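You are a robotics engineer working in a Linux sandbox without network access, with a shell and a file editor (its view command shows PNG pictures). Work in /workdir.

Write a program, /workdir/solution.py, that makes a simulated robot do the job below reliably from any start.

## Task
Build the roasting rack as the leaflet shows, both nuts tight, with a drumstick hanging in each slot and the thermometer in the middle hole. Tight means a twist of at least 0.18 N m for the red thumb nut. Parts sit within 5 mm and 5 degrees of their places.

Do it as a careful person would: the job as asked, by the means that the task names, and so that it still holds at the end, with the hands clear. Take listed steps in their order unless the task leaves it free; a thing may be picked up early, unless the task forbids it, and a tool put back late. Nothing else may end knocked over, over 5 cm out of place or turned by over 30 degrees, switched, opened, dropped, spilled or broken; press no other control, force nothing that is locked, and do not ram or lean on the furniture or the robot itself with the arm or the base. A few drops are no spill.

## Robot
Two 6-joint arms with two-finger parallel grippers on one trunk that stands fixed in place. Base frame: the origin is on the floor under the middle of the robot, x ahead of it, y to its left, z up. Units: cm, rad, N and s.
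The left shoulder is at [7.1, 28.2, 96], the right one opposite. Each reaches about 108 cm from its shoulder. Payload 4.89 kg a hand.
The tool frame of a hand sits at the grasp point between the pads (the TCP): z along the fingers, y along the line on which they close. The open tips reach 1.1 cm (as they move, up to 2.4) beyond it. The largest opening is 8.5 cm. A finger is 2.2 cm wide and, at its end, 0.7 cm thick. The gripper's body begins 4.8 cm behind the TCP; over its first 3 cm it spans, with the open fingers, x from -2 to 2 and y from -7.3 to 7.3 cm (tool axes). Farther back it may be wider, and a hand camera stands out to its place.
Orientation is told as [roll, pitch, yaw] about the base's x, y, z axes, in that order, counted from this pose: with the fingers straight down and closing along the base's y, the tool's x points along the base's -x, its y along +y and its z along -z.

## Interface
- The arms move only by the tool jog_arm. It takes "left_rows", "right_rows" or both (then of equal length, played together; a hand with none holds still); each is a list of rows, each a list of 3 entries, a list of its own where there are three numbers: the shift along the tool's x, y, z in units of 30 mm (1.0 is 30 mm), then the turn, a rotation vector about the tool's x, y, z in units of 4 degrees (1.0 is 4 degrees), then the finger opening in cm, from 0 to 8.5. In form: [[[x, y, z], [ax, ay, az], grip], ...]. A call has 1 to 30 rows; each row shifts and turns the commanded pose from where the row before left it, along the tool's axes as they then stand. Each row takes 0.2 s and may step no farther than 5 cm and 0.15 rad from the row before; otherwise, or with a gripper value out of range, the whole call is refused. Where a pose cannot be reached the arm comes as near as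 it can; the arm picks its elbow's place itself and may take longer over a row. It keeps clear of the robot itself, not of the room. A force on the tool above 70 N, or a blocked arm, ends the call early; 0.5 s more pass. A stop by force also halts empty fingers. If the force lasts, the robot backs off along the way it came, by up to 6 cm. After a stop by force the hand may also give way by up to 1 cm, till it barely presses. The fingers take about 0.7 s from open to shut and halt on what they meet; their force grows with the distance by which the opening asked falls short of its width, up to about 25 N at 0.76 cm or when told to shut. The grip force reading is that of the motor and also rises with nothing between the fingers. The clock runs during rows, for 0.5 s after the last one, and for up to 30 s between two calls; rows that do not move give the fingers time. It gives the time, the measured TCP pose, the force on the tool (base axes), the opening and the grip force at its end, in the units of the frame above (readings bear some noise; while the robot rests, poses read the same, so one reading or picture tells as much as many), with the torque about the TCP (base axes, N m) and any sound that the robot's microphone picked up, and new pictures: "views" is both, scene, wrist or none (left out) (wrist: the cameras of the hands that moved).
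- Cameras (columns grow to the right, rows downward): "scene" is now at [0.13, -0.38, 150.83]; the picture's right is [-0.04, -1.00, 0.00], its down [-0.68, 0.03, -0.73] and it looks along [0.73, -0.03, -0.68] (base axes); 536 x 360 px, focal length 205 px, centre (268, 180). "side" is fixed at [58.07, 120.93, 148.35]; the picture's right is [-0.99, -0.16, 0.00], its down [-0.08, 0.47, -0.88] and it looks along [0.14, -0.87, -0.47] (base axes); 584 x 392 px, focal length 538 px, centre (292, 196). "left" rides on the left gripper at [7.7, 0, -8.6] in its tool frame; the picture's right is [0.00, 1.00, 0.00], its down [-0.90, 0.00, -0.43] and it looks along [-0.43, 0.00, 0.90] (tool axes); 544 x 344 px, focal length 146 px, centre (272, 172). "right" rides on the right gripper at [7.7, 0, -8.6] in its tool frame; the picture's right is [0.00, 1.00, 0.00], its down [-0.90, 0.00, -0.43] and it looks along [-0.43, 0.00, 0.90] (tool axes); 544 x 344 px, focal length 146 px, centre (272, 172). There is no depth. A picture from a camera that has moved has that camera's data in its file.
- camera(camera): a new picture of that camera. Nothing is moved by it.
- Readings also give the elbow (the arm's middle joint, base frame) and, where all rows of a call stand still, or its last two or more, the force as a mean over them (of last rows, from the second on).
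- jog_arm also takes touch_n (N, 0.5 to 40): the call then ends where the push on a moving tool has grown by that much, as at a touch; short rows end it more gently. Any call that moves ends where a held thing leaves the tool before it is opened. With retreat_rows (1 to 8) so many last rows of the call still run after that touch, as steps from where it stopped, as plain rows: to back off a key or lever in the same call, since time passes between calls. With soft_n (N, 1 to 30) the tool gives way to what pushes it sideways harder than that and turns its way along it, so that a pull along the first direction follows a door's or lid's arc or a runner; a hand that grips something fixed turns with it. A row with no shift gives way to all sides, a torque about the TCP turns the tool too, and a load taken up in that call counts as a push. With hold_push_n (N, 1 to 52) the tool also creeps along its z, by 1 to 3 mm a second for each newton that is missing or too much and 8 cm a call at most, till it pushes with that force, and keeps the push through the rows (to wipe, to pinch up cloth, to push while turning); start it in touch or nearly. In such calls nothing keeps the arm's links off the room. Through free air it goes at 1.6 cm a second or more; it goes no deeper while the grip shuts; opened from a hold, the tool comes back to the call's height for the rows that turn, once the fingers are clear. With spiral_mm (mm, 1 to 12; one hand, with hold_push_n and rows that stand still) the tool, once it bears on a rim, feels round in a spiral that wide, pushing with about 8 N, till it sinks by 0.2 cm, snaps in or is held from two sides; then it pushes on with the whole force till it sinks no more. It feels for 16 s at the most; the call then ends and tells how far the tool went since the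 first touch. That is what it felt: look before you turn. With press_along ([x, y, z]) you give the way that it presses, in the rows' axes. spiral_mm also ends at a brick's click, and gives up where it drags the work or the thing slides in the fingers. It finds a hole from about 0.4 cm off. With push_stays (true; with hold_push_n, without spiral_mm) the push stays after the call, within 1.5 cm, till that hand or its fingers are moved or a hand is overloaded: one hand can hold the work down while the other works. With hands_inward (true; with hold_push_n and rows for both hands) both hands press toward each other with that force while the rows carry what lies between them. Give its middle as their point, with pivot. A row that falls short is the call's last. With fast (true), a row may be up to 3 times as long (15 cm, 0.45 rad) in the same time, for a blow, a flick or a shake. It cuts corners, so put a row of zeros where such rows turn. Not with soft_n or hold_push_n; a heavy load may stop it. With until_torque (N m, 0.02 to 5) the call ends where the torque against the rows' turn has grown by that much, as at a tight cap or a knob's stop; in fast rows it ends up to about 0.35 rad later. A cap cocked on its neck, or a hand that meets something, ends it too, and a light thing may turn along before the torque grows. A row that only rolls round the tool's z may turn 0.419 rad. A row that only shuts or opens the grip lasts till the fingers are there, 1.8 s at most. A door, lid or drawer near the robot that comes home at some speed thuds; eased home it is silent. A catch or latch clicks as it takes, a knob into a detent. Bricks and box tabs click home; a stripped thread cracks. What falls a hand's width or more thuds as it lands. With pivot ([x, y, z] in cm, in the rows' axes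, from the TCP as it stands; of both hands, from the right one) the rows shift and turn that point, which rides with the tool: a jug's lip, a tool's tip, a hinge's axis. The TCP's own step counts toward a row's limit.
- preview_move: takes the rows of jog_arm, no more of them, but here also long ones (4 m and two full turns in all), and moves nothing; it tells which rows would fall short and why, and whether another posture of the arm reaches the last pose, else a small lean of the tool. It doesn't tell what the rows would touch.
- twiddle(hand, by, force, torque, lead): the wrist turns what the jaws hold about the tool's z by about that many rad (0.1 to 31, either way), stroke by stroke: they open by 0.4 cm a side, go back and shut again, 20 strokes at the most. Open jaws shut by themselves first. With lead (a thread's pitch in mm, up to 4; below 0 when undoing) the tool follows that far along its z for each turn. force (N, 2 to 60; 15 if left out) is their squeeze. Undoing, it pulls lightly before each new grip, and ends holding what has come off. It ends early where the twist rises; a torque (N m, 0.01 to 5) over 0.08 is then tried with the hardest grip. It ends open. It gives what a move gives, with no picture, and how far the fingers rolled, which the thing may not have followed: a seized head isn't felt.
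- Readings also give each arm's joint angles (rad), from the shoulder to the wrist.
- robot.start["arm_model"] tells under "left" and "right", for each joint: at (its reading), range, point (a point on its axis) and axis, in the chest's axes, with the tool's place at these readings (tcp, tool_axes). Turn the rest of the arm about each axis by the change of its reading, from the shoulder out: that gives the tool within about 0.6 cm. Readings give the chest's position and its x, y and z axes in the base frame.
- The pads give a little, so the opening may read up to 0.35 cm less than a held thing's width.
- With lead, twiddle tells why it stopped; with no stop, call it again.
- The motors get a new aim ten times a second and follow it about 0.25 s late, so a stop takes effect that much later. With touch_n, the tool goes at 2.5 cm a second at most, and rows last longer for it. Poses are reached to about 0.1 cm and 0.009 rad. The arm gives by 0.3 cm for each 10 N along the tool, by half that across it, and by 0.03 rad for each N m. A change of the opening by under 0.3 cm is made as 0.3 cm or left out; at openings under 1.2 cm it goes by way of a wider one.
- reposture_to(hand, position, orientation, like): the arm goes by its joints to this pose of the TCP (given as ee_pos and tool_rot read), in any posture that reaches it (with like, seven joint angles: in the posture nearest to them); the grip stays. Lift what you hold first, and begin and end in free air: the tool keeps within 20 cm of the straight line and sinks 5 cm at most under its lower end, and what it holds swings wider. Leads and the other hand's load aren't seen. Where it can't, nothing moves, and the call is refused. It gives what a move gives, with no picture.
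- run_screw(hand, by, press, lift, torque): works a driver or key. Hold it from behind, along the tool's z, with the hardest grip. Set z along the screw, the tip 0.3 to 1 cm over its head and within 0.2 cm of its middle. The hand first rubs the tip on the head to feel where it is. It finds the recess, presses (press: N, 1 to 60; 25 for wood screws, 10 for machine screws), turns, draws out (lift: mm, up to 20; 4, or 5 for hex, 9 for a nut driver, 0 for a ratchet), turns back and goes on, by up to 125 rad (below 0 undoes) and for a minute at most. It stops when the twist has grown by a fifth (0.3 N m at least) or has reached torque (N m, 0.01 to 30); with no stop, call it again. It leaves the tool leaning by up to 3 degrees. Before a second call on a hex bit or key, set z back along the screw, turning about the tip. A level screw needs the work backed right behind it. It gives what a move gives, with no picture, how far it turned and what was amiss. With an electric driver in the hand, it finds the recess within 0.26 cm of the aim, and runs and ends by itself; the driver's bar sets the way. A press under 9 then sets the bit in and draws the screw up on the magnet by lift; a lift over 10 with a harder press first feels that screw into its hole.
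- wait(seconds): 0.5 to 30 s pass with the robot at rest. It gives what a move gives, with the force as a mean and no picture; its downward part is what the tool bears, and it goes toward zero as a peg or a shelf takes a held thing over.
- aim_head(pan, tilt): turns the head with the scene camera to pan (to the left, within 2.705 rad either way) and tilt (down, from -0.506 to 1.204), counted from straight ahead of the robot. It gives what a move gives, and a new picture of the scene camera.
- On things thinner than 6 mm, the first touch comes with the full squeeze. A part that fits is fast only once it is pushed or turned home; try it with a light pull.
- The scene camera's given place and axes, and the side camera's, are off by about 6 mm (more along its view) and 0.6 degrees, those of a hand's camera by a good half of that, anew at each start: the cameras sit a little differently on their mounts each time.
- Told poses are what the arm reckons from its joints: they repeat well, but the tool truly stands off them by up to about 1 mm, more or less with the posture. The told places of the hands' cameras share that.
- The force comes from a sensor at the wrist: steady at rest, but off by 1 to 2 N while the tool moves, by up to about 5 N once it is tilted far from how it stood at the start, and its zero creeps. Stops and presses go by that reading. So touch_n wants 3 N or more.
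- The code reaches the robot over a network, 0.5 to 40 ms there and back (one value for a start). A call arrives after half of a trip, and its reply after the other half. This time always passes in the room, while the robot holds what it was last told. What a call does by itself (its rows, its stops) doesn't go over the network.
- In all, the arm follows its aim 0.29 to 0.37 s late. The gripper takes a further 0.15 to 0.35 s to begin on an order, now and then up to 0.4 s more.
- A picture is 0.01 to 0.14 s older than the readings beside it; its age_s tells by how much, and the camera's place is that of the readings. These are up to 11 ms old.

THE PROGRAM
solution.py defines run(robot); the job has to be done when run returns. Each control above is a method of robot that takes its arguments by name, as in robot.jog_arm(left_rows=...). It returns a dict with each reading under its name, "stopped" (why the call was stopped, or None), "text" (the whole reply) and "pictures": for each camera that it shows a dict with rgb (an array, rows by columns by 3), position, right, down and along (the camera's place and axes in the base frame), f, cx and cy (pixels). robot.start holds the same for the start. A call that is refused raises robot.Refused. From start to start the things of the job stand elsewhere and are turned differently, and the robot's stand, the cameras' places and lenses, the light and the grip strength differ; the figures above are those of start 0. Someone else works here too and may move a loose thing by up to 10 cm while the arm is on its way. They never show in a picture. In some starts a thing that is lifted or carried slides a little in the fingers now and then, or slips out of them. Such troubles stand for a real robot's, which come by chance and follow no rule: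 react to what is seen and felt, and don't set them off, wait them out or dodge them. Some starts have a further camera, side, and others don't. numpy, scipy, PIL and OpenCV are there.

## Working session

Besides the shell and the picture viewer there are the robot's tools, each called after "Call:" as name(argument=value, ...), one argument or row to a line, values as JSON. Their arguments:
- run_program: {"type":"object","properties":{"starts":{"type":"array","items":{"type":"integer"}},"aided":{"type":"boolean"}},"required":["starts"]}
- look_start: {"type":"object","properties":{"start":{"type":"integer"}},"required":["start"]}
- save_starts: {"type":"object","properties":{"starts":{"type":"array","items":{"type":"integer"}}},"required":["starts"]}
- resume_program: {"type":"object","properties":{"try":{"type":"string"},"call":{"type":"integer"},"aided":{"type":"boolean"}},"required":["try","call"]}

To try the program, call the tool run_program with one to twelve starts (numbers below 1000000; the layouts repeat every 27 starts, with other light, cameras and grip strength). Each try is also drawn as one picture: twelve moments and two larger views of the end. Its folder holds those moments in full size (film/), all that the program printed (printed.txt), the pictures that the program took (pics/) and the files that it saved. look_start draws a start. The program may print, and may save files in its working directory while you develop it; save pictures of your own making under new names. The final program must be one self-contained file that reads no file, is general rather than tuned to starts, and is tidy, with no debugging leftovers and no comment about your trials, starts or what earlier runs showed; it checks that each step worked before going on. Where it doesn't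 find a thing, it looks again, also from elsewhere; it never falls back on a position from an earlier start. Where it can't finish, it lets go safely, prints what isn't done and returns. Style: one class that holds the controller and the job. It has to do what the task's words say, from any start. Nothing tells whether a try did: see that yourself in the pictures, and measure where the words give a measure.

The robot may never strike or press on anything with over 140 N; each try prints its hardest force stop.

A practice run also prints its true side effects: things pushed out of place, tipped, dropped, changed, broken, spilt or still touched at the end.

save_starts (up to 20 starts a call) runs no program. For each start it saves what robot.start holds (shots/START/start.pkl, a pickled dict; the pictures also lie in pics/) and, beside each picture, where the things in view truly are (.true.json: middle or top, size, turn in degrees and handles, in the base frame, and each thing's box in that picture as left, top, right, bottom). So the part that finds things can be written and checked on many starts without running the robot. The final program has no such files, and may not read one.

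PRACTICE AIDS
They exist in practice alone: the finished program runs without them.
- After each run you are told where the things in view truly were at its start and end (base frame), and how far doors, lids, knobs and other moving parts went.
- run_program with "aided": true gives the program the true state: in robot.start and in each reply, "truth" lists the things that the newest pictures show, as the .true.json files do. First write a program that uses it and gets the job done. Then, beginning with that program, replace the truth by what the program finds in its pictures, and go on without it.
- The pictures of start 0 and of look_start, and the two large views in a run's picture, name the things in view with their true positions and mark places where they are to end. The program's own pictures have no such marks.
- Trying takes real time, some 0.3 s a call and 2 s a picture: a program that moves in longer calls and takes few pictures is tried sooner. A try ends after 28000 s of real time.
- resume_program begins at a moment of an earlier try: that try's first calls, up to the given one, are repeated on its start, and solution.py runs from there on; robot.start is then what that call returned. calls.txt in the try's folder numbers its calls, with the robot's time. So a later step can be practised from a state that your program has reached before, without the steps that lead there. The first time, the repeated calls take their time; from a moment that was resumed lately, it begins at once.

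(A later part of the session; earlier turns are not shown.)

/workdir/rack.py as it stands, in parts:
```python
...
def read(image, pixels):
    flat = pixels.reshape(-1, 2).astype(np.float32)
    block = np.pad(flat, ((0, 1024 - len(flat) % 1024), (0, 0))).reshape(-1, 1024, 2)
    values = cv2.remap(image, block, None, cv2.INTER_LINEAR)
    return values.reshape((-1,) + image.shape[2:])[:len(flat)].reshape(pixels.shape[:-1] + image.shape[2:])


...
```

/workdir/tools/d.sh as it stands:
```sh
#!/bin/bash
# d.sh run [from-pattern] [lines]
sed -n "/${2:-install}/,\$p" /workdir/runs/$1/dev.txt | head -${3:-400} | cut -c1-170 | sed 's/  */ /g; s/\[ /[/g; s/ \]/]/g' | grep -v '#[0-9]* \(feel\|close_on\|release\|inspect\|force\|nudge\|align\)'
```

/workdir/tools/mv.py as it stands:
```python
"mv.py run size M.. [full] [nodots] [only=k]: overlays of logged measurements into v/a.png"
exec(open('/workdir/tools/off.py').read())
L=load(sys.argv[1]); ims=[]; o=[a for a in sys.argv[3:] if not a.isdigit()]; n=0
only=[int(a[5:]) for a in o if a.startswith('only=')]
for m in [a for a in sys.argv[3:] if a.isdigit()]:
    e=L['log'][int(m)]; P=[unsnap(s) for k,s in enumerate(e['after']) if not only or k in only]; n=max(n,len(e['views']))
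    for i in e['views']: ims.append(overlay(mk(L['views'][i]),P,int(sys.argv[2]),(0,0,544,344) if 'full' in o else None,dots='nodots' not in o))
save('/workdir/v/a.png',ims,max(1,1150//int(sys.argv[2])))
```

Call:
run_program(
  starts=[5,112,114,115,117,128,130,131],
  aided=true,
)

```text
start 5: the program ran to its end; ended at 1281 s after 560 calls; force stops 0; side effects: none; picture: runs/030_start5/film.png
truly, at the start (base frame, cm): rack post middle [75.5, 34.5, 84.6], turned -90.0 degrees; rack post middle [75.5, 27.5, 84.6], turned -90.0 degrees; slotted rail middle [102.1, -4.0, 77.0], turned -90.0 degrees; spiced drumstick middle [92.0, 36.0, 77.9], turned -90.0 degrees; spiced drumstick middle [92.0, 29.4, 77.9], turned -90.0 degrees; spiced drumstick middle [92.0, 22.8, 77.9], turned -90.0 degrees; spiced drumstick middle [92.0, -30.8, 77.9], turned -90.0 degrees; spiced drumstick middle [92.0, -37.4, 77.9], turned -90.0 degrees; spiced drumstick middle [92.0, -44.0, 77.9], turned -90.0 degrees; oven thermometer middle [75.5, -42.5, 80.1], turned -90.0 degrees; red thumb nut middle [104.3, -33.1, 76.2], turned -124.0 degrees; red thumb nut middle [71.4, -25.1, 76.2], turned -86.0 degrees
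truly, at the end (base frame, cm): rack post middle [89.2, 14.6, 84.6], turned -92.0 degrees; rack post middle [89.3, -22.6, 84.6], turned -92.0 degrees; slotted rail middle [89.1, -3.9, 92.5], turned -90.0 degrees; spiced drumstick middle [92.0, 36.0, 77.9], turned -90.0 degrees; spiced drumstick middle [86.5, -0.2, 87.8], turned -76.0 degrees; spiced drumstick middle [92.0, 22.8, 77.9], turned -90.0 degrees; spiced drumstick middle [88.1, -18.1, 87.8], turned -79.0 degrees; spiced drumstick middle [88.2, -6.7, 87.8], turned -75.0 degrees; spiced drumstick middle [88.1, -12.4, 87.8], turned -64.0 degrees; oven thermometer middle [75.5, -42.5, 80.1], turned -90.0 degrees; red thumb nut middle [89.2, 14.6, 93.5], turned -143.0 degrees; red thumb nut middle [89.3, -22.6, 93.5], turned -103.0 degrees
Trouble with the drumstick in slot 4: the drumstick 2 does not sit in its place.
Stopped, as the drumstick 2 was not found again. Not done: the drumstick in slot 4, the drumstick in slot 5, the drumstick in slot 6, the thermometer.
real 1965 s, robot 1281 s, views 127

start 112: the program ran to its end; ended at 1202 s after 595 calls; force stops 0; side effects: none; picture: runs/030_start112/film.png
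truly, at the start (base frame, cm): rack post middle [70.5, 49.5, 84.6], turned -90.0 degrees; rack post middle [70.5, 42.5, 84.6], turned -90.0 degrees; slotted rail middle [97.0, 11.0, 77.0], turned -90.0 degrees; spiced drumstick middle [87.0, 51.0, 77.9], turned -90.0 degrees; spiced drumstick middle [87.0, 44.4, 77.9], turned -90.0 degrees; spiced drumstick middle [87.0, 37.8, 77.9], turned -90.0 degrees; spiced drumstick middle [87.0, -15.8, 77.9], turned -90.0 degrees; spiced drumstick middle [87.0, -22.4, 77.9], turned -90.0 degrees; spiced drumstick middle [87.0, -29.0, 77.9], turned -90.0 degrees; oven thermometer middle [70.5, -27.5, 80.1], turned -90.0 degrees; red thumb nut middle [65.7, 15.4, 76.2], turned 42.0 degrees; red thumb nut middle [67.6, 9.8, 76.2], turned -158.0 degrees; ribbed meat tray middle [87.0, -22.4, 76.3], turned -90.0 degrees
truly, at the end (base frame, cm): rack post middle [84.1, 29.6, 84.6], turned -92.0 degrees; rack post middle [84.2, -7.6, 84.6], turned -91.0 degrees; slotted rail middle [84.0, 11.1, 92.5], turned -90.0 degrees; spiced drumstick middle [83.1, 19.7, 87.8], turned -97.0 degrees; spiced drumstick middle [83.1, 14.1, 87.8], turned -93.0 degrees; spiced drumstick middle [83.0, 25.3, 87.8], turned -75.0 degrees; spiced drumstick middle [83.1, -3.0, 87.8], turned -82.0 degrees; spiced drumstick middle [83.0, 8.4, 87.8], turned -76.0 degrees; spiced drumstick middle [83.0, 2.7, 87.8], turned -50.0 degrees; oven thermometer middle [85.8, 11.2, 89.9], turned -90.0 degrees; red thumb nut middle [84.1, 29.6, 93.5], turned 8.0 degrees; red thumb nut middle [84.2, -7.6, 93.5], turned 174.0 degrees
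The rack is built.
real 1791 s, robot 1202 s, views 124

start 114: the program ran to its end; ended at 1294 s after 607 calls; force stops 0; side effects: none; picture: runs/030_start114/film.png
truly, at the start (base frame, cm): rack post middle [70.5, 49.5, 84.6], turned -90.0 degrees; rack post middle [70.5, 42.5, 84.6], turned -90.0 degrees; slotted rail middle [97.0, 11.0, 77.0], turned -90.0 degrees; spiced drumstick middle [87.0, 51.0, 77.9], turned -90.0 degrees; spiced drumstick middle [87.0, 44.4, 77.9], turned -90.0 degrees; spiced drumstick middle [87.0, 37.8, 77.9], turned -90.0 degrees; spiced drumstick middle [87.0, -15.8, 77.9], turned -90.0 degrees; spiced drumstick middle [87.0, -22.4, 77.9], turned -90.0 degrees; spiced drumstick middle [87.0, -29.0, 77.9], turned -90.0 degrees; oven thermometer middle [70.5, -27.5, 80.1], turned -90.0 degrees; red thumb nut middle [72.9, 2.6, 76.2], turned -148.0 degrees; red thumb nut middle [99.2, -12.8, 76.2], turned -171.0 degrees
truly, at the end (base frame, cm): rack post middle [84.1, 29.6, 84.6], turned -92.0 degrees; rack post middle [84.3, -7.6, 84.6], turned -90.0 degrees; slotted rail middle [84.1, 11.1, 92.5], turned -89.0 degrees; spiced drumstick middle [83.0, 19.6, 87.8], turned -100.0 degrees; spiced drumstick middle [83.1, 14.0, 87.8], turned -91.0 degrees; spiced drumstick middle [82.9, 25.2, 87.8], turned -69.0 degrees; spiced drumstick middle [83.3, -3.1, 87.8], turned -94.0 degrees; spiced drumstick middle [83.2, 8.3, 87.8], turned -75.0 degrees; spiced drumstick middle [83.2, 2.6, 87.8], turned -53.0 degrees; oven thermometer middle [85.8, 11.1, 89.9], turned -89.0 degrees; red thumb nut middle [84.3, -7.6, 93.5], turned -169.0 degrees; red thumb nut middle [84.1, 29.6, 93.5], turned 170.0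 degrees
The rack is built.
real 1925 s, robot 1294 s, views 125

start 115: the program ran to its end; ended at 1334 s after 606 calls; force stops 0; side effects: none; picture: runs/030_start115/film.png
truly, at the start (base frame, cm): rack post middle [70.5, 34.5, 84.6], turned -90.0 degrees; rack post middle [70.5, 27.5, 84.6], turned -90.0 degrees; slotted rail middle [97.0, -4.0, 77.0], turned -90.0 degrees; spiced drumstick middle [87.0, 36.0, 77.9], turned -90.0 degrees; spiced drumstick middle [87.0, 29.4, 77.9], turned -90.0 degrees; spiced drumstick middle [87.0, 22.8, 77.9], turned -90.0 degrees; spiced drumstick middle [87.0, -30.8, 77.9], turned -90.0 degrees; spiced drumstick middle [87.0, -37.4, 77.9], turned -90.0 degrees; spiced drumstick middle [87.0, -44.0, 77.9], turned -90.0 degrees; oven thermometer middle [70.5, -42.5, 80.1], turned -90.0 degrees; red thumb nut middle [72.5, -9.8, 76.2], turned -172.0 degrees; red thumb nut middle [65.3, -18.3, 76.2], turned 44.0 degrees; ribbed meat tray middle [87.0, 29.4, 76.3], turned -90.0 degrees; white prep board middle [83.0, -4.0, 78.4], turned -90.0 degrees; drip pan middle [84.5, -4.0, 77.2], turned -90.0 degrees
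truly, at the end (base frame, cm): rack post middle [84.0, 14.7, 84.6], turned -91.0 degrees; rack post middle [84.2, -22.5, 84.6], turned -91.0 degrees; slotted rail middle [83.9, -3.9, 92.5], turned -89.0 degrees; spiced drumstick middle [72.9, 5.4, 78.2], turned -92.0 degrees; spiced drumstick middle [82.9, -1.0, 87.8], turned -88.0 degrees; spiced drumstick middle [87.0, 22.8, 77.9], turned -90.0 degrees; spiced drumstick middle [83.0, -18.1, 87.8], turned -68.0 degrees; spiced drumstick middle [83.0, -6.7, 87.8], turned -76.0 degrees; spiced drumstick middle [83.0, -12.5, 87.8], turned -52.0 degrees; oven thermometer middle [70.5, -42.5, 80.1], turned -90.0 degrees; red thumb nut middle [83.9, 14.7, 93.5], turned 169.0 degrees; red thumb nut middle [84.2, -22.5, 93.5], turned 17.0 degrees
Trouble with the drumstick in slot 5: the drumstick 6 does not sit in its place.
Stopped, as the drumstick 6 was not found again. Not done: the drumstick in slot 5, the drumstick in slot 6, the thermometer.
real 2044 s, robot 1334 s, views 129

start 117: the program ran to its end; ended at 1245 s after 602 calls; force stops 0; side effects: none; picture: runs/030_start117/film.png
truly, at the start (base frame, cm): rack post middle [70.5, 44.5, 84.6], turned -90.0 degrees; rack post middle [70.5, 37.5, 84.6], turned -90.0 degrees; slotted rail middle [97.0, 6.0, 77.0], turned -90.0 degrees; spiced drumstick middle [87.0, 46.0, 77.9], turned -90.0 degrees; spiced drumstick middle [87.0, 39.4, 77.9], turned -90.0 degrees; spiced drumstick middle [87.0, 32.8, 77.9], turned -90.0 degrees; spiced drumstick middle [87.0, -20.8, 77.9], turned -90.0 degrees; spiced drumstick middle [87.0, -27.4, 77.9], turned -90.0 degrees; spiced drumstick middle [87.0, -34.0, 77.9], turned -90.0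 degrees; oven thermometer middle [70.5, -32.5, 80.1], turned -90.0 degrees; red thumb nut middle [69.0, -5.5, 76.2], turned -76.0 degrees; red thumb nut middle [100.6, -22.6, 76.2], turned 48.0 degrees; ribbed meat tray middle [87.0, -27.4, 76.3], turned -90.0 degrees; white prep board middle [83.0, 6.0, 78.4], turned -90.0 degrees; drip pan middle [84.5, 6.0, 77.2], turned -90.0 degrees
truly, at the end (base frame, cm): rack post middle [84.2, 24.6, 84.6], turned -91.0 degrees; rack post middle [84.1, -12.7, 84.6], turned -92.0 degrees; slotted rail middle [84.0, 6.0, 92.5], turned -90.0 degrees; spiced drumstick middle [83.0, 14.6, 87.8], turned -105.0 degrees; spiced drumstick middle [83.0, 8.9, 87.8], turned -94.0 degrees; spiced drumstick middle [83.0, 20.1, 87.8], turned -80.0 degrees; spiced drumstick middle [82.9, -8.2, 87.8], turned -69.0 degrees; spiced drumstick middle [83.0, 3.2, 87.8], turned -82.0 degrees; spiced drumstick middle [82.9, -2.5, 87.8], turned -52.0 degrees; oven thermometer middle [85.8, 5.9, 90.0], turned -90.0 degrees; red thumb nut middle [84.1, -12.7, 93.5], turned -95.0 degrees; red thumb nut middle [84.1, 24.6, 93.5], turned 37.0 degrees
The rack is built.
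real 1881 s, robot 1245 s, views 122

start 128: the program ran to its end; ended at 661 s after 287 calls; force stops 0; side effects: none; picture: runs/030_start128/film.png
truly, at the start (base frame, cm): rack post middle [70.5, 34.5, 84.6], turned -90.0 degrees; rack post middle [70.5, 27.5, 84.6], turned -90.0 degrees; slotted rail middle [97.0, -4.0, 77.0], turned -90.0 degrees; spiced drumstick middle [87.0, 36.0, 77.9], turned -90.0 degrees; spiced drumstick middle [87.0, 29.4, 77.9], turned -90.0 degrees; spiced drumstick middle [87.0, 22.8, 77.9], turned -90.0 degrees; spiced drumstick middle [87.0, -30.8, 77.9], turned -90.0 degrees; spiced drumstick middle [87.0, -37.4, 77.9], turned -90.0 degrees; spiced drumstick middle [87.0, -44.0, 77.9], turned -90.0 degrees; oven thermometer middle [70.5, -42.5, 80.1], turned -90.0 degrees; red thumb nut middle [65.0, -24.6, 76.2], turned -40.0 degrees; red thumb nut middle [100.9, -28.7, 76.2], turned 55.0 degrees; ribbed meat tray middle [87.0, 29.4, 76.3], turned -90.0 degrees; white prep board middle [83.0, -4.0, 78.4], turned -90.0 degrees; drip pan middle [84.5, -4.0, 77.2], turned -90.0 degrees
truly, at the end (base frame, cm): rack post middle [84.2, 14.6, 84.6], turned -90.0 degrees; rack post middle [84.2, -22.6, 84.6], turned -92.0 degrees; slotted rail middle [84.1, -3.8, 92.5], turned -89.0 degrees; spiced drumstick middle [87.0, 36.0, 77.9], turned -90.0 degrees; spiced drumstick middle [87.0, 29.4, 77.9], turned -90.0 degrees; spiced drumstick middle [87.0, 22.8, 77.9], turned -90.0 degrees; spiced drumstick middle [87.0, -30.8, 77.9], turned -90.0 degrees; spiced drumstick middle [87.0, -37.4, 77.9], turned -90.0 degrees; spiced drumstick middle [87.0, -44.0, 77.9], turned -90.0 degrees; oven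 thermometer middle [70.5, -42.5, 80.1], turned -90.0 degrees; red thumb nut middle [84.2, -22.6, 93.5], turned 158.0 degrees; red thumb nut middle [100.9, -28.7, 76.2], turned 56.0 degrees
Trouble with the right nut: the nut 1 did not catch its thread.
Stopped, as the nut 1 jams before it is down. Not done: the right nut, the left nut, the drumstick in slot 3, the drumstick in slot 2, the drumstick in slot 1, the drumstick in slot 4, the drumstick in slot 5, the drumstick in slot 6, the thermometer.
real 992 s, robot 661 s, views 58

start 130: the program ran to its end; ended at 1250 s after 599 calls; force stops 0; side effects: none; picture: runs/030_start130/film.png
truly, at the start (base frame, cm): rack post middle [70.5, 49.5, 84.6], turned -90.0 degrees; rack post middle [70.5, 42.5, 84.6], turned -90.0 degrees; slotted rail middle [97.0, 11.0, 77.0], turned -90.0 degrees; spiced drumstick middle [87.0, 51.0, 77.9], turned -90.0 degrees; spiced drumstick middle [87.0, 44.4, 77.9], turned -90.0 degrees; spiced drumstick middle [87.0, 37.8, 77.9], turned -90.0 degrees; spiced drumstick middle [87.0, -15.8, 77.9], turned -90.0 degrees; spiced drumstick middle [87.0, -22.4, 77.9], turned -90.0 degrees; spiced drumstick middle [87.0, -29.0, 77.9], turned -90.0 degrees; oven thermometer middle [70.5, -27.5, 80.1], turned -90.0 degrees; red thumb nut middle [63.2, 0.7, 75.2], turned 92.0 degrees; red thumb nut middle [73.1, -7.3, 76.2], turned 137.0 degrees; ribbed meat tray middle [87.0, 44.4, 76.3], turned -90.0 degrees
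truly, at the end (base frame, cm): rack post middle [84.1, 29.6, 84.6], turned -91.0 degrees; rack post middle [84.2, -7.6, 84.6], turned -91.0 degrees; slotted rail middle [84.1, 11.1, 92.5], turned -90.0 degrees; spiced drumstick middle [83.1, 19.7, 87.8], turned -103.0 degrees; spiced drumstick middle [83.1, 14.1, 87.8], turned -93.0 degrees; spiced drumstick middle [83.0, 25.3, 87.8], turned -82.0 degrees; spiced drumstick middle [83.2, -3.0, 87.8], turned -72.0 degrees; spiced drumstick middle [83.0, 8.4, 87.8], turned -75.0 degrees; spiced drumstick middle [83.0, 2.7, 87.8], turned -44.0 degrees; oven thermometer middle [85.8, 11.2, 89.9], turned -90.0 degrees; red thumb nut middle [84.0, 29.6, 93.5], turned -67.0 degrees; red thumb nut middle [84.2, -7.5, 93.5], turned 111.0 degrees
The rack is built.
real 1863 s, robot 1250 s, views 122

start 131: the program ran to its end; ended at 1187 s after 576 calls; force stops 0; side effects: none; picture: runs/030_start131/film.png
truly, at the start (base frame, cm): rack post middle [70.5, 39.5, 84.6], turned -90.0 degrees; rack post middle [70.5, 32.5, 84.6], turned -90.0 degrees; slotted rail middle [97.0, 1.0, 77.0], turned -90.0 degrees; spiced drumstick middle [87.0, 41.0, 77.9], turned -90.0 degrees; spiced drumstick middle [87.0, 34.4, 77.9], turned -90.0 degrees; spiced drumstick middle [87.0, 27.8, 77.9], turned -90.0 degrees; spiced drumstick middle [87.0, -25.8, 77.9], turned -90.0 degrees; spiced drumstick middle [87.0, -32.4, 77.9], turned -90.0 degrees; spiced drumstick middle [87.0, -39.0, 77.9], turned -90.0 degrees; oven thermometer middle [70.5, -37.5, 80.1], turned -90.0 degrees; red thumb nut middle [69.9, -10.7, 76.2], turned -26.0 degrees; red thumb nut middle [71.2, -25.6, 76.2], turned 73.0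 degrees; ribbed meat tray middle [87.0, -32.4, 76.3], turned -90.0 degrees; ribbed meat tray middle [87.0, 34.4, 76.3], turned -90.0 degrees; white prep board middle [83.0, 1.0, 78.4], turned -90.0 degrees; drip pan middle [84.5, 1.0, 77.2], turned -90.0 degrees
truly, at the end (base frame, cm): rack post middle [84.3, 19.6, 84.6], turned -92.0 degrees; rack post middle [84.2, -17.6, 84.6], turned -91.0 degrees; slotted rail middle [84.2, 0.9, 92.5], turned -90.0 degrees; spiced drumstick middle [83.2, 9.5, 87.8], turned -97.0 degrees; spiced drumstick middle [83.2, 3.9, 87.8], turned -93.0 degrees; spiced drumstick middle [83.1, 15.0, 87.8], turned -81.0 degrees; spiced drumstick middle [83.1, -13.2, 87.8], turned -75.0 degrees; spiced drumstick middle [83.2, -1.8, 87.8], turned -76.0 degrees; spiced drumstick middle [83.1, -7.5, 87.8], turned -53.0 degrees; oven thermometer middle [85.9, 0.8, 89.9], turned -89.0 degrees; red thumb nut middle [84.3, 19.6, 93.5], turned -39.0 degrees; red thumb nut middle [84.2, -17.6, 93.5], turned 48.0 degrees
The rack is built.
real 1739 s, robot 1187 s, views 118
```

```bash
cd /workdir; tools/d.sh 030_start5 'install the drumstick in slot 4' 40; echo; tools/d.sh 030_start115 'install the drumstick in slot 5' 45
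```

```text
 983.1 #413 install the drumstick in slot 4
 984.5 #414 take left drumstick 2
 992.4 M65 drumstick 2 sup 0.67 at [91.97 29.51 77.85] lean 89.9/90 E[-0.03 0.11 -0.05] mv 0.06
 994.3 M66 drumstick 2 sup 0.63 at [91.92 29.5 77.86] lean 89.8/90 E[-0.08 0.1 -0.04] mv 0.05
 997.1 -> False short [-0.02 0.02 0.02] p [89.77, 29.49, 78.73] F [0.1, -1.5, 0.2] T [0.22, 0.03, 0.01] gap 5.47/0.0
1001.1 jaws 4.01 gap 4.08/3.1
1005.3 jaws 3.97 gap 4.08/3.4
1005.3 -> p [89.77, 29.49, 78.74] F [0.4, -1.1, 0.6] T [0.18, 0.06, 0.01] gap 4.08/3.4
1007.1 #432 make_up_slide left
1019.5 #437 make_up_slide left right
1021.5 S67 rail sup 0.34 at [89.21 -3.4 92.34] lean 0.7/0 E[0.11 0.5 -0.16]
1021.5 M68 drumstick 2 sup 0.27 at [82.48 -1.15 88.41] lean 8.2/8 E[0.08 0.05 -0.09] mv 0.32
1021.5 M68 rail sup 0.40 at [89.2 -3.48 92.42] lean 0.6/0 E[0.1 0.42 -0.08] mv 0.11
1025.1 S69 rail sup 0.38 at [89.2 -3.65 92.42] lean 0.6/0 E[0.1 0.25 -0.08]
1025.1 M70 drumstick 2 sup 0.30 at [83.68 -0.63 88.73] lean 5.2/5 E[0.08 0.07 -0.07] mv 0.04
1025.1 M70 rail sup 0.42 at [89.2 -3.61 92.42] lean 0.6/0 E[0.1 0.29 -0.08] mv 0.05
1028.5 S71 rail sup 0.38 at [89.2 -3.67 92.42] lean 0.6/0 E[0.1 0.23 -0.08]
1028.5 M72 drumstick 2 sup 0.29 at [83.74 -0.81 88.73] lean 6.2/6 E[0.04 -0.01 -0.07] mv 0.05
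1028.5 M72 rail sup 0.43 at [89.21 -3.62 92.43] lean 0.5/0 E[0.11 0.28 -0.07] mv 0.05
1032.5 -> False short [0.09 0.01 -0.09] p [86.56, -0.72, 87.04] F [-5.1, -3.2, 1.1] T [0.17, 0.08, 0.24] gap 4.08/4.1
1035.1 -> True short [-0.03 -0.02 -0.36] p [86.48, -0.69, 86.11] F [-3.1, -0.8, 2.7] T [0.11, 0.22, 0.21] gap 4.12/5.2
1045.3 -> True short [1.73 -0.02 -0.08] p [83.04, -0.57, 94.72] F [-4.3, -0.7, 2.0] T [0.07, 0.09, 0.25] gap 0.0/35.2
1048.5 S73 rail sup 0.36 at [89.21 -3.75 92.43] lean 0.5/0 E[0.11 0.15 -0.07]
1048.5 M74 drumstick 2 sup 0.26 at [87.93 -0.29 87.76] lean 6.0/7 E[1.43 -0.09 -0.04] mv 0.58
1052.0 -> True short [1.85 -0.01 0.01] p [82.92, -0.71, 94.63] F [-3.4, -0.9, 1.9] T [0.09, 0.12, 0.23] gap 0.0/35.2
1055.3 S75 rail sup 0.34 at [89.21 -3.74 92.43] lean 0.5/0 E[0.11 0.16 -0.07]
1055.3 M76 drumstick 2 sup 0.25 at [88.18 -0.94 87.7] lean 0.0/7 E[1.68 -0.74 -0.1] mv 0.00
1073.1 M77 drumstick 2 sup 0.09 at [88.18 -0.94 87.7] lean 0.0/7 E[1.68 -0.74 -0.1] mv 0.00
1073.1 #483 find_again drumstick 2

1050.5 #475 install the drumstick in slot 5
1051.8 #476 take left drumstick 6
1059.6 M71 drumstick 6 sup 0.56 at [87.07 35.96 77.95] lean 89.7/90 E[0.07 -0.04 0.05] mv 0.01
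1061.6 M72 drumstick 6 sup 0.55 at [87.03 35.96 77.95] lean 89.7/90 E[0.03 -0.04 0.05] mv 0.04
1064.7 -> False short [0.01 -0.01 0.03] p [85.02, 35.8, 78.74] F [2.2, 0.4, 1.2] T [-0.09, 0.24, 0.08] gap 5.5/0.0
1069.2 jaws 4.01 gap 4.17/4.9
1069.2 -> p [85.0, 35.81, 78.74] F [2.0, -0.8, 1.6] T [-0.05, 0.21, 0.04] gap 4.17/4.9
1071.1 #490 make_up_slide left
1080.5 #493 make_up_slide left right
1082.6 S73 rail sup 0.26 at [83.93 -3.41 92.41] lean 1.0/0 E[0.03 0.49 -0.09]
1082.6 M74 drumstick 6 sup 0.32 at [78.32 4.85 88.67] lean 0.8/1 E[0.02 0.05 0.07] mv 0.23
1082.6 M74 rail sup 0.33 at [83.9 -3.43 92.48] lean 1.1/0 E[0. 0.47 -0.02] mv 0.07
1086.2 S75 rail sup 0.29 at [83.91 -3.52 92.48] lean 1.1/0 E[0.01 0.38 -0.02]
1086.2 M76 drumstick 6 sup 0.32 at [78.75 5. 88.74] lean 0.6/0 E[0.05 -0. 0.04] mv 0.07
1086.2 M76 rail sup 0.33 at [83.9 -3.57 92.52] lean 1.1/0 E[0. 0.33 0.02] mv 0.06
1090.4 -> False short [-0.09 -0.06 -0.03] p [82.05, 5.02, 86.73] F [-3.2, 0.1, 2.9] T [0.03, 0.39, 0.0] gap 4.17/5.0
1093.2 -> True short [-0.05 0.03 -0.42] p [81.81, 4.93, 85.92] F [-3.4, 0.1, 4.0] T [0.04, 0.37, 0.02] gap 4.17/5.4
1104.8 -> False short [0.07 -0.02 -0.02] p [79.38, 5.02, 94.87] F [-3.1, 0.5, 3.9] T [0.0, 0.41, -0.02] gap 0.0/28.2
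1108.6 S77 rail sup 0.34 at [83.88 -3.76 92.52] lean 1.1/0 E[-0.02 0.14 0.02]
1108.6 M78 drumstick 6 sup 0.06 at [82.77 4.88 87.8] lean 0.0/0 E[-0.13 5.88 -0.] mv 0.00
1130.0 M79 drumstick 6 sup 0.03 at [82.77 4.88 87.8] lean 0.0/0 E[-0.13 5.88 -0.] mv 0.00
1130.0 #530 find_again drumstick 6
1160.1 search drumstick 3.2s 0
1160.1 search drumstick 26.9s 0
1217.1 search drumstick 4.1s 0
1217.1 search drumstick 39.7s 0
1275.7 search drumstick 4.5s 0
1275.7 search drumstick 48.4s 0
1333.9 search drumstick 5.2s 0
1333.9 search drumstick 53.0s 0
1333.9 !!! the drumstick 6 was not found again
1333.9 #606 empty_hands
```

```bash
cd /workdir; tools/d.sh 030_start128 'install the rail' 100; grep -h twiddle runs/030_start112/dev.txt runs/030_start131/dev.txt | cut -c1-150
```

```text
 243.3 #150 install the rail
 244.4 #151 take right rail
 250.2 M20 rail sup 0.47 at [97.1 -4.03 76.97] lean 0.1/0 E[0.1 -0.03 -0.03] mv 0.15
 252.2 M21 rail sup 0.44 at [97.08 -4.04 77.01] lean 0.1/0 E[0.08 -0.04 0.01] mv 0.05
 255.0 -> False short [-0.04 0.01 -0.03] p [94.2, -4.05, 78.5] F [-1.5, -1.0, 1.7] T [0.14, -0.1, 0.15] gap 4.8/0.0
 258.3 -> p [94.19, -4.05, 78.5] F [-1.9, -1.6, 0.8] T [0.22, -0.11, 0.17] gap 4.25/38.2
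 259.9 #162 make_up_slide right
 271.2 #166 make_up_slide right left
 272.2 M22 rail sup 0.40 at [78.17 -3.95 94.8] lean 0.7/0 E[0.07 -0.05 0.1] mv 0.15
 272.2 M22 post 1 sup 0.41 at [84.21 -22.48 84.52] lean 1.0/0 E[0.01 0.12 -0.08] mv 0.09
 272.2 M22 post 2 sup 0.46 at [84.23 14.72 84.49] lean 0.3/0 E[0.03 0.12 -0.11] mv 0.07
 275.8 M23 rail sup 0.43 at [84.1 -4. 94.08] lean 0.5/1 E[0. -0.1 0.08] mv 0.04
 279.8 -> True short [0.02 -0.01 -0.54] p [81.16, -3.84, 93.99] F [-1.2, -1.8, 1.5] T [0.18, -0.01, 0.2] gap 4.25/37.8
 285.4 M24 rail sup 0.52 at [84.03 -3.9 92.6] lean 1.6/0 E[-0.07 0. 0.1] mv 0.23
 285.4 #178 install the right nut
 286.6 #179 take right nut 1
 294.7 M25 nut 1 sup 0.38 at [65.07 -24.6 76.17] lean 0.1/0 E[0.07 -0. -0.03] mv 0.05
 296.7 M26 nut 1 sup 0.33 at [64.99 -24.6 76.17] lean 0.1/0 E[-0.01 -0. -0.03] mv 0.07
 299.7 -> False short [0.02 -0.02 0.02] p [64.98, -24.59, 78.0] F [-0.4, -0.5, -0.6] T [0.07, -0.05, 0.01] gap 4.39/0.1
 302.8 -> p [64.97, -24.58, 78.02] F [-0.2, -0.4, -0.2] T [0.06, -0.01, 0.01] gap 2.57/38.6
 304.5 #190 make_up_slide right
 313.2 #193 make_up_slide right left
 315.4 S27 rail sup 0.44 at [84.13 -3.77 92.41] lean 1.6/0 E[0.03 0.13 -0.09]
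 315.4 M28 nut 1 sup 0.41 at [84.36 -22.6 95.52] lean 0.3/0 E[0.16 -0. -0.18] mv 0.20
 315.4 M28 rail sup 0.46 at [84.1 -3.78 92.43] lean 1.4/0 E[-0. 0.12 -0.07] mv 0.04
 319.1 S29 rail sup 0.44 at [84.16 -3.79 92.43] lean 1.4/0 E[0.06 0.11 -0.07]
 319.1 M30 nut 1 sup 0.49 at [84.48 -22.44 94.85] lean 0.5/1 E[0.08 -0.04 -0.25] mv 0.05
 319.1 M30 rail sup 0.45 at [84.17 -3.79 92.44] lean 1.3/0 E[0.07 0.11 -0.06] mv 0.01
 324.6 #204 start_thread right
 328.1 -> [-1.1 -1.3 0.]
 330.9 -> True short [0. 0.01 -0.78] p [84.48, -22.37, 96.03] F [-0.1, -1.6, 0.5] T [0.24, -0.01, 0.01] gap 2.57/38.9
 340.6 -> [-0.7 -1. -0.6]
 346.5 #213 start_thread right
 350.0 -> [-1. -0.7 -0.5]
 352.8 -> True short [0.03 -0.05 -0.76] p [84.56, -22.39, 96.01] F [-0.2, -0.5, 1.0] T [0.06, -0.02, 0.0] gap 2.57/38.9
 362.5 -> [-0.7 -0.7 -0.1]
 368.6 #222 start_thread right
 372.1 -> [-0.9 -0.1 -0.4]
 374.7 -> True short [0.02 0.03 -0.76] p [84.42, -22.21, 96.01] F [-0.4, -1.2, 0.7] T [0.14, -0.04, 0.0] gap 2.57/38.7
 384.3 -> [-0.6 -1.6 -1.]
 390.2 #231 start_thread right
 393.8 -> [-0.4 -0.4 -0.7]
 396.4 -> True short [-0.05 0.01 -0.74] p [84.42, -22.57, 95.99] F [-0.9, -1.2, 0.8] T [0.17, -0.12, 0.02] gap 2.57/37.9
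 406.1 -> [-0.3 -0.9 -1.3]
 412.0 #240 start_thread right
 415.6 -> [-0.7 -1.2 -0.6]
 418.5 -> True short [-0.01 0.06 -0.75] p [84.74, -22.35, 96.0] F [-0.5, -1.2, -0.1] T [0.19, -0.05, 0.0] gap 2.57/38.7
 428.2 -> [-0.9 -0.7 -0.9]
 434.1 #249 start_thread right
 437.6 -> [-0.8 -0.4 -0.3]
 440.4 -> True short [0.03 -0.01 -0.74] p [84.19, -22.22, 95.99] F [-1.0, -1.7, 0.7] T [0.23, -0.12, 0.0] gap 2.57/38.6
 450.1 -> [-0.7 -1. -0.6]
 456.7 #259 make_up_slide right left
 458.8 S31 rail sup 0.41 at [84.09 -3.88 92.44] lean 1.3/0 E[-0.01 0.02 -0.06]
 458.8 M32 nut 1 sup 0.27 at [84.76 -22.47 95.67] lean 0.6/1 E[-0.04 -0.07 -0.23] mv 0.07
 458.8 M32 rail sup 0.47 at [84.07 -3.82 92.38] lean 1.2/0 E[-0.03 0.08 -0.12] mv 0.08
 462.6 S33 rail sup 0.47 at [84.09 -3.83 92.38] lean 1.2/0 E[-0.01 0.07 -0.12]
 462.6 M34 nut 1 sup 0.29 at [84.22 -22.38 94.82] lean 1.1/2 E[0.02 0.02 -0.18] mv 0.13
 462.6 M34 rail sup 0.49 at [84.08 -3.82 92.36] lean 1.1/0 E[-0.02 0.08 -0.14] mv 0.03
 468.5 #270 start_thread right
 472.1 -> [-0.8 -0.5 -0.7]
 475.0 -> True short [-0.09 0.03 -0.67] p [84.43, -22.41, 95.86] F [-0.9, -1.5, 0.0] T [0.11, -0.2, 0.0] gap 2.57/38.6
 489.2 -> [-0.6 -1. -2.4]
 491.3 #280 tighten right nut 1 the right nut
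 491.3 twiddle [84.44, -22.42, 95.33] None
 555.1 twiddle [84.51, -22.49, 95.34] None
 619.5 twiddle [84.33, -22.57, 95.25] the twist at the wrist rose to the torque asked for
 658.0 !!! the nut 1 jams before it is down
 658.0 #286 empty_hands
 346.6     twiddle [84.41, -7.69, 95.55] None
 408.2     twiddle [84.36, -7.74, 95.45] None
 470.9     twiddle [84.27, -7.65, 95.48] the twist at the wrist rose to the torque asked for
 563.8     twiddle [84.08, 29.6, 95.52] None
 626.0     twiddle [84.07, 29.6, 95.2] None
 688.2     twiddle [84.05, 29.62, 95.13] the twist at the wrist rose to the torque asked for
 338.6     twiddle [84.26, -17.5, 95.59] None
 401.6     twiddle [84.36, -17.41, 95.46] None
 466.2     twiddle [84.12, -17.55, 95.43] the twist at the wrist rose to the torque asked for
 562.5     twiddle [84.5, 19.55, 95.49] None
 627.5     twiddle [84.47, 19.45, 95.26] None
 693.2     twiddle [84.38, 19.57, 95.15] the twist at the wrist rose to the torque asked for
```

```bash
cd /workdir; python tools/mv.py 030_start115 1100 74 only=1; cp v/a.png v/b.png; python tools/mv.py 030_start5 1100 68 only=1; grep -h ' rail sup' runs/030_start115/dev.txt | cut -c1-110 | sed 's/  */ /g' | tail -42
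```

```text
 67.5 S3 rail sup 0.59 at [97.16 -3.92 77.1 ] lean 0.2/0 E[0.16 0.08 0.1 ]
 246.1 M20 rail sup 0.54 at [97.03 -3.9 77.11] lean 0.1/0 E[0.03 0.1 0.11] mv 0.13
 248.2 M21 rail sup 0.55 at [97.02 -3.92 77.12] lean 0.1/0 E[0.02 0.08 0.12] mv 0.03
 268.6 M22 rail sup 0.53 at [78.09 -3.98 94.85] lean 0.6/0 E[-0.01 0.02 0.15] mv 0.10
 272.3 M23 rail sup 0.58 at [84.04 -3.9 94.2 ] lean 0.3/0 E[-0.06 0.1 0.2 ] mv 0.03
 286.7 M24 rail sup 0.59 at [84.08 -3.92 92.73] lean 0.7/0 E[-0.02 0.08 0.23] mv 0.23
 316.5 S27 rail sup 0.44 at [84.18 -3.96 92.5 ] lean 0.7/0 E[0.08 0.04 0. ]
 316.5 M28 rail sup 0.52 at [84.17 -3.95 92.6 ] lean 0.7/0 E[0.07 0.05 0.1 ] mv 0.10
 320.0 S29 rail sup 0.53 at [84.17 -3.95 92.6 ] lean 0.7/0 E[0.07 0.05 0.1 ]
 320.0 M30 rail sup 0.55 at [84.17 -3.96 92.61] lean 0.7/0 E[0.07 0.04 0.11] mv 0.01
 514.2 S31 rail sup 0.47 at [83.96 -3.92 92.61] lean 0.7/0 E[0.06 0.08 0.11]
 543.1 S34 rail sup 0.42 at [83.92 -3.82 92.61] lean 0.7/0 E[0.02 0.18 0.11]
 543.1 M35 rail sup 0.46 at [83.93 -3.8 92.55] lean 0.7/0 E[0.03 0.2 0.05] mv 0.06
 546.8 S36 rail sup 0.43 at [83.93 -3.79 92.55] lean 0.7/0 E[0.03 0.21 0.05]
 546.8 M37 rail sup 0.43 at [83.93 -3.79 92.55] lean 0.6/0 E[0.03 0.21 0.05] mv 0.01
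 763.7 S38 rail sup 0.51 at [83.82 -3.8 92.55] lean 0.6/0 E[-0.08 0.1 0.05]
 821.2 S41 rail sup 0.39 at [83.86 -3.79 92.55] lean 0.6/0 E[-0.04 0.11 0.05]
 821.2 M42 rail sup 0.45 at [83.92 -3.92 92.38] lean 0.6/0 E[ 0.02 -0.02 -0.12] mv 0.22
 825.0 S43 rail sup 0.43 at [83.93 -3.91 92.38] lean 0.6/0 E[ 0.03 -0.01 -0.12]
 825.0 M44 rail sup 0.44 at [83.94 -3.97 92.33] lean 0.6/0 E[ 0.04 -0.07 -0.17] mv 0.07
 847.6 S45 rail sup 0.43 at [83.95 -3.92 92.33] lean 0.6/0 E[ 0.05 -0.02 -0.17]
 881.6 S49 rail sup 0.40 at [83.94 -3.98 92.33] lean 0.6/0 E[ 0.04 -0.08 -0.17]
 881.6 M50 rail sup 0.47 at [83.92 -3.93 92.38] lean 0.7/0 E[ 0.02 -0.03 -0.12] mv 0.07
 885.4 S51 rail sup 0.41 at [83.93 -3.93 92.38] lean 0.7/0 E[ 0.03 -0.03 -0.12]
 885.4 M52 rail sup 0.45 at [83.93 -3.93 92.37] lean 0.7/0 E[ 0.03 -0.03 -0.13] mv 0.01
 907.9 S53 rail sup 0.40 at [83.96 -3.93 92.37] lean 0.7/0 E[ 0.06 -0.03 -0.13]
 948.8 S57 rail sup 0.42 at [83.92 -3.93 92.37] lean 0.7/0 E[ 0.02 -0.03 -0.13]
 948.8 M58 rail sup 0.46 at [83.91 -3.92 92.39] lean 0.8/0 E[ 0.01 -0.02 -0.11] mv 0.02
 952.6 S59 rail sup 0.41 at [83.92 -3.95 92.39] lean 0.8/0 E[ 0.02 -0.05 -0.11]
 952.6 M60 rail sup 0.45 at [83.93 -3.93 92.38] lean 0.8/0 E[ 0.03 -0.03 -0.12] mv 0.02
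 975.0 S61 rail sup 0.38 at [83.92 -3.95 92.38] lean 0.8/0 E[ 0.02 -0.05 -0.12]
1024.5 S65 rail sup 0.32 at [84.06 -3.6 92.38] lean 0.8/0 E[ 0.16 0.3 -0.12]
1024.5 M66 rail sup 0.37 at [84.07 -3.6 92.4 ] lean 0.9/0 E[ 0.17 0.3 -0.1 ] mv 0.03
1028.3 S67 rail sup 0.31 at [84.08 -3.71 92.4 ] lean 0.9/0 E[ 0.18 0.19 -0.1 ]
1028.3 M68 rail sup 0.36 at [84.08 -3.63 92.41] lean 1.0/0 E[ 0.18 0.27 -0.09] mv 0.09
1050.5 S69 rail sup 0.33 at [84.09 -3.58 92.41] lean 1.0/0 E[ 0.19 0.32 -0.09]
1082.6 S73 rail sup 0.26 at [83.93 -3.41 92.41] lean 1.0/0 E[ 0.03 0.49 -0.09]
1082.6 M74 rail sup 0.33 at [83.9 -3.43 92.48] lean 1.1/0 E[ 0. 0.47 -0.02] mv 0.07
1086.2 S75 rail sup 0.29 at [83.91 -3.52 92.48] lean 1.1/0 E[ 0.01 0.38 -0.02]
1086.2 M76 rail sup 0.33 at [83.9 -3.57 92.52] lean 1.1/0 E[0. 0.33 0.02] mv 0.06
1108.6 S77 rail sup 0.34 at [83.88 -3.76 92.52] lean 1.1/0 E[-0.02 0.14 0.02]
```

View /workdir/v/b.png

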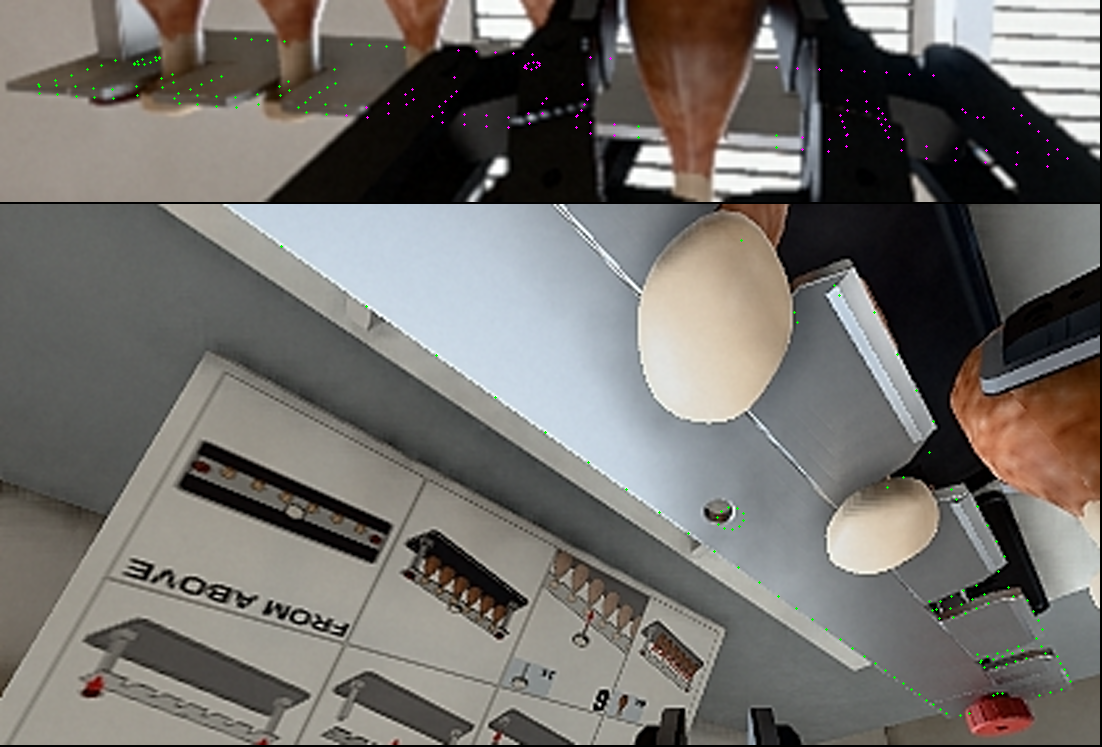

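```bash
cd /workdir; cat > /tmp/st.py <<'EOF'
import re,glob,sys
for f in sorted(sum([glob.glob('/workdir/runs/%s_*/dev.txt'%r) for r in sys.argv[1:]],[])):
    t=open(f).read(); out=[]
    for blk in re.split(r'(?=^ *[\d.]+ #\d+ install )',t,flags=re.M)[1:]:
        name=blk.split('\n')[0].split('install ')[1]
        if 'nut' in name: out.append('n%d'%blk.count('start_thread'))
        if 'drum' in name:
            pre=re.split(r'#\d+ feel',blk.split(' align ')[-1])[0] if ' align ' in blk else ''
            E=lambda k:[[float(x) for x in m.split()] for m in re.findall(r'M\d+ %s.*E\[([^\]]*)\]'%k,pre)]
            if E('rail') and E('drum'): out.append('%s:%+.2f'%(name[-1],E('rail')[-1][1]-E('drum')[-1][1]))
    print(f.split('/')[3],' '.join(out))
EOF
python /tmp/st.py 028 029 030; python tools/mv.py 030_start128 560 30 34
```

```text
028_start14 n1 n1 3:-0.07 2:-0.03 1:-0.11 4:+0.11 5:-0.01 6:-0.04
028_start26 n1 n3 3:+0.20 2:+0.20 1:+0.10 4:+0.07 5:+0.01 6:-0.16
028_start3 n1 n1 3:-0.10 2:-0.18 1:-0.11 4:+0.18 5:+0.02 6:+0.09
028_start5 n1 n0
029_start106 n1 n3 3:+0.05 2:+0.05 1:+0.07 4:+0.04 5:-0.15 6:-0.17
029_start113 n1 n1 3:+0.23 2:+0.09 1:+0.13 4:+0.09 5:+0.01 6:-0.10
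029_start114 n1 n3
029_start117 n1 n0
029_start128 n4 n0
029_start22 n1 n7 3:+0.09 2:+0.06 1:-0.01 4:+0.11 5:+0.15 6:-0.03
029_start5 
029_start8 n1 n1 3:-0.05 2:-0.03 1:-0.06 4:+0.14 5:+0.22 6:+0.07
030_start112 n1 n1 3:-0.07 2:+0.16 1:-0.05 4:+0.26 5:+0.17 6:+0.10
030_start114 n1 n1 3:+0.01 2:-0.15 1:-0.09 4:+0.08 5:+0.07 6:+0.07
030_start115 n1 n2 3:-0.15 2:-0.09 1:-0.07 4:+0.22 5:+0.33
030_start117 n1 n1 3:+0.03 2:+0.12 1:+0.18 4:+0.27 5:+0.08 6:-0.04
030_start128 n7
030_start130 n1 n1 3:+0.18 2:+0.15 1:+0.08 4:+0.25 5:+0.27 6:-0.04
030_start131 n1 n1 3:+0.10 2:+0.02 1:-0.01 4:+0.25 5:+0.15 6:+0.05
030_start5 n1 n1 3:+0.00 2:+0.02 1:+0.05 4:+0.29
```

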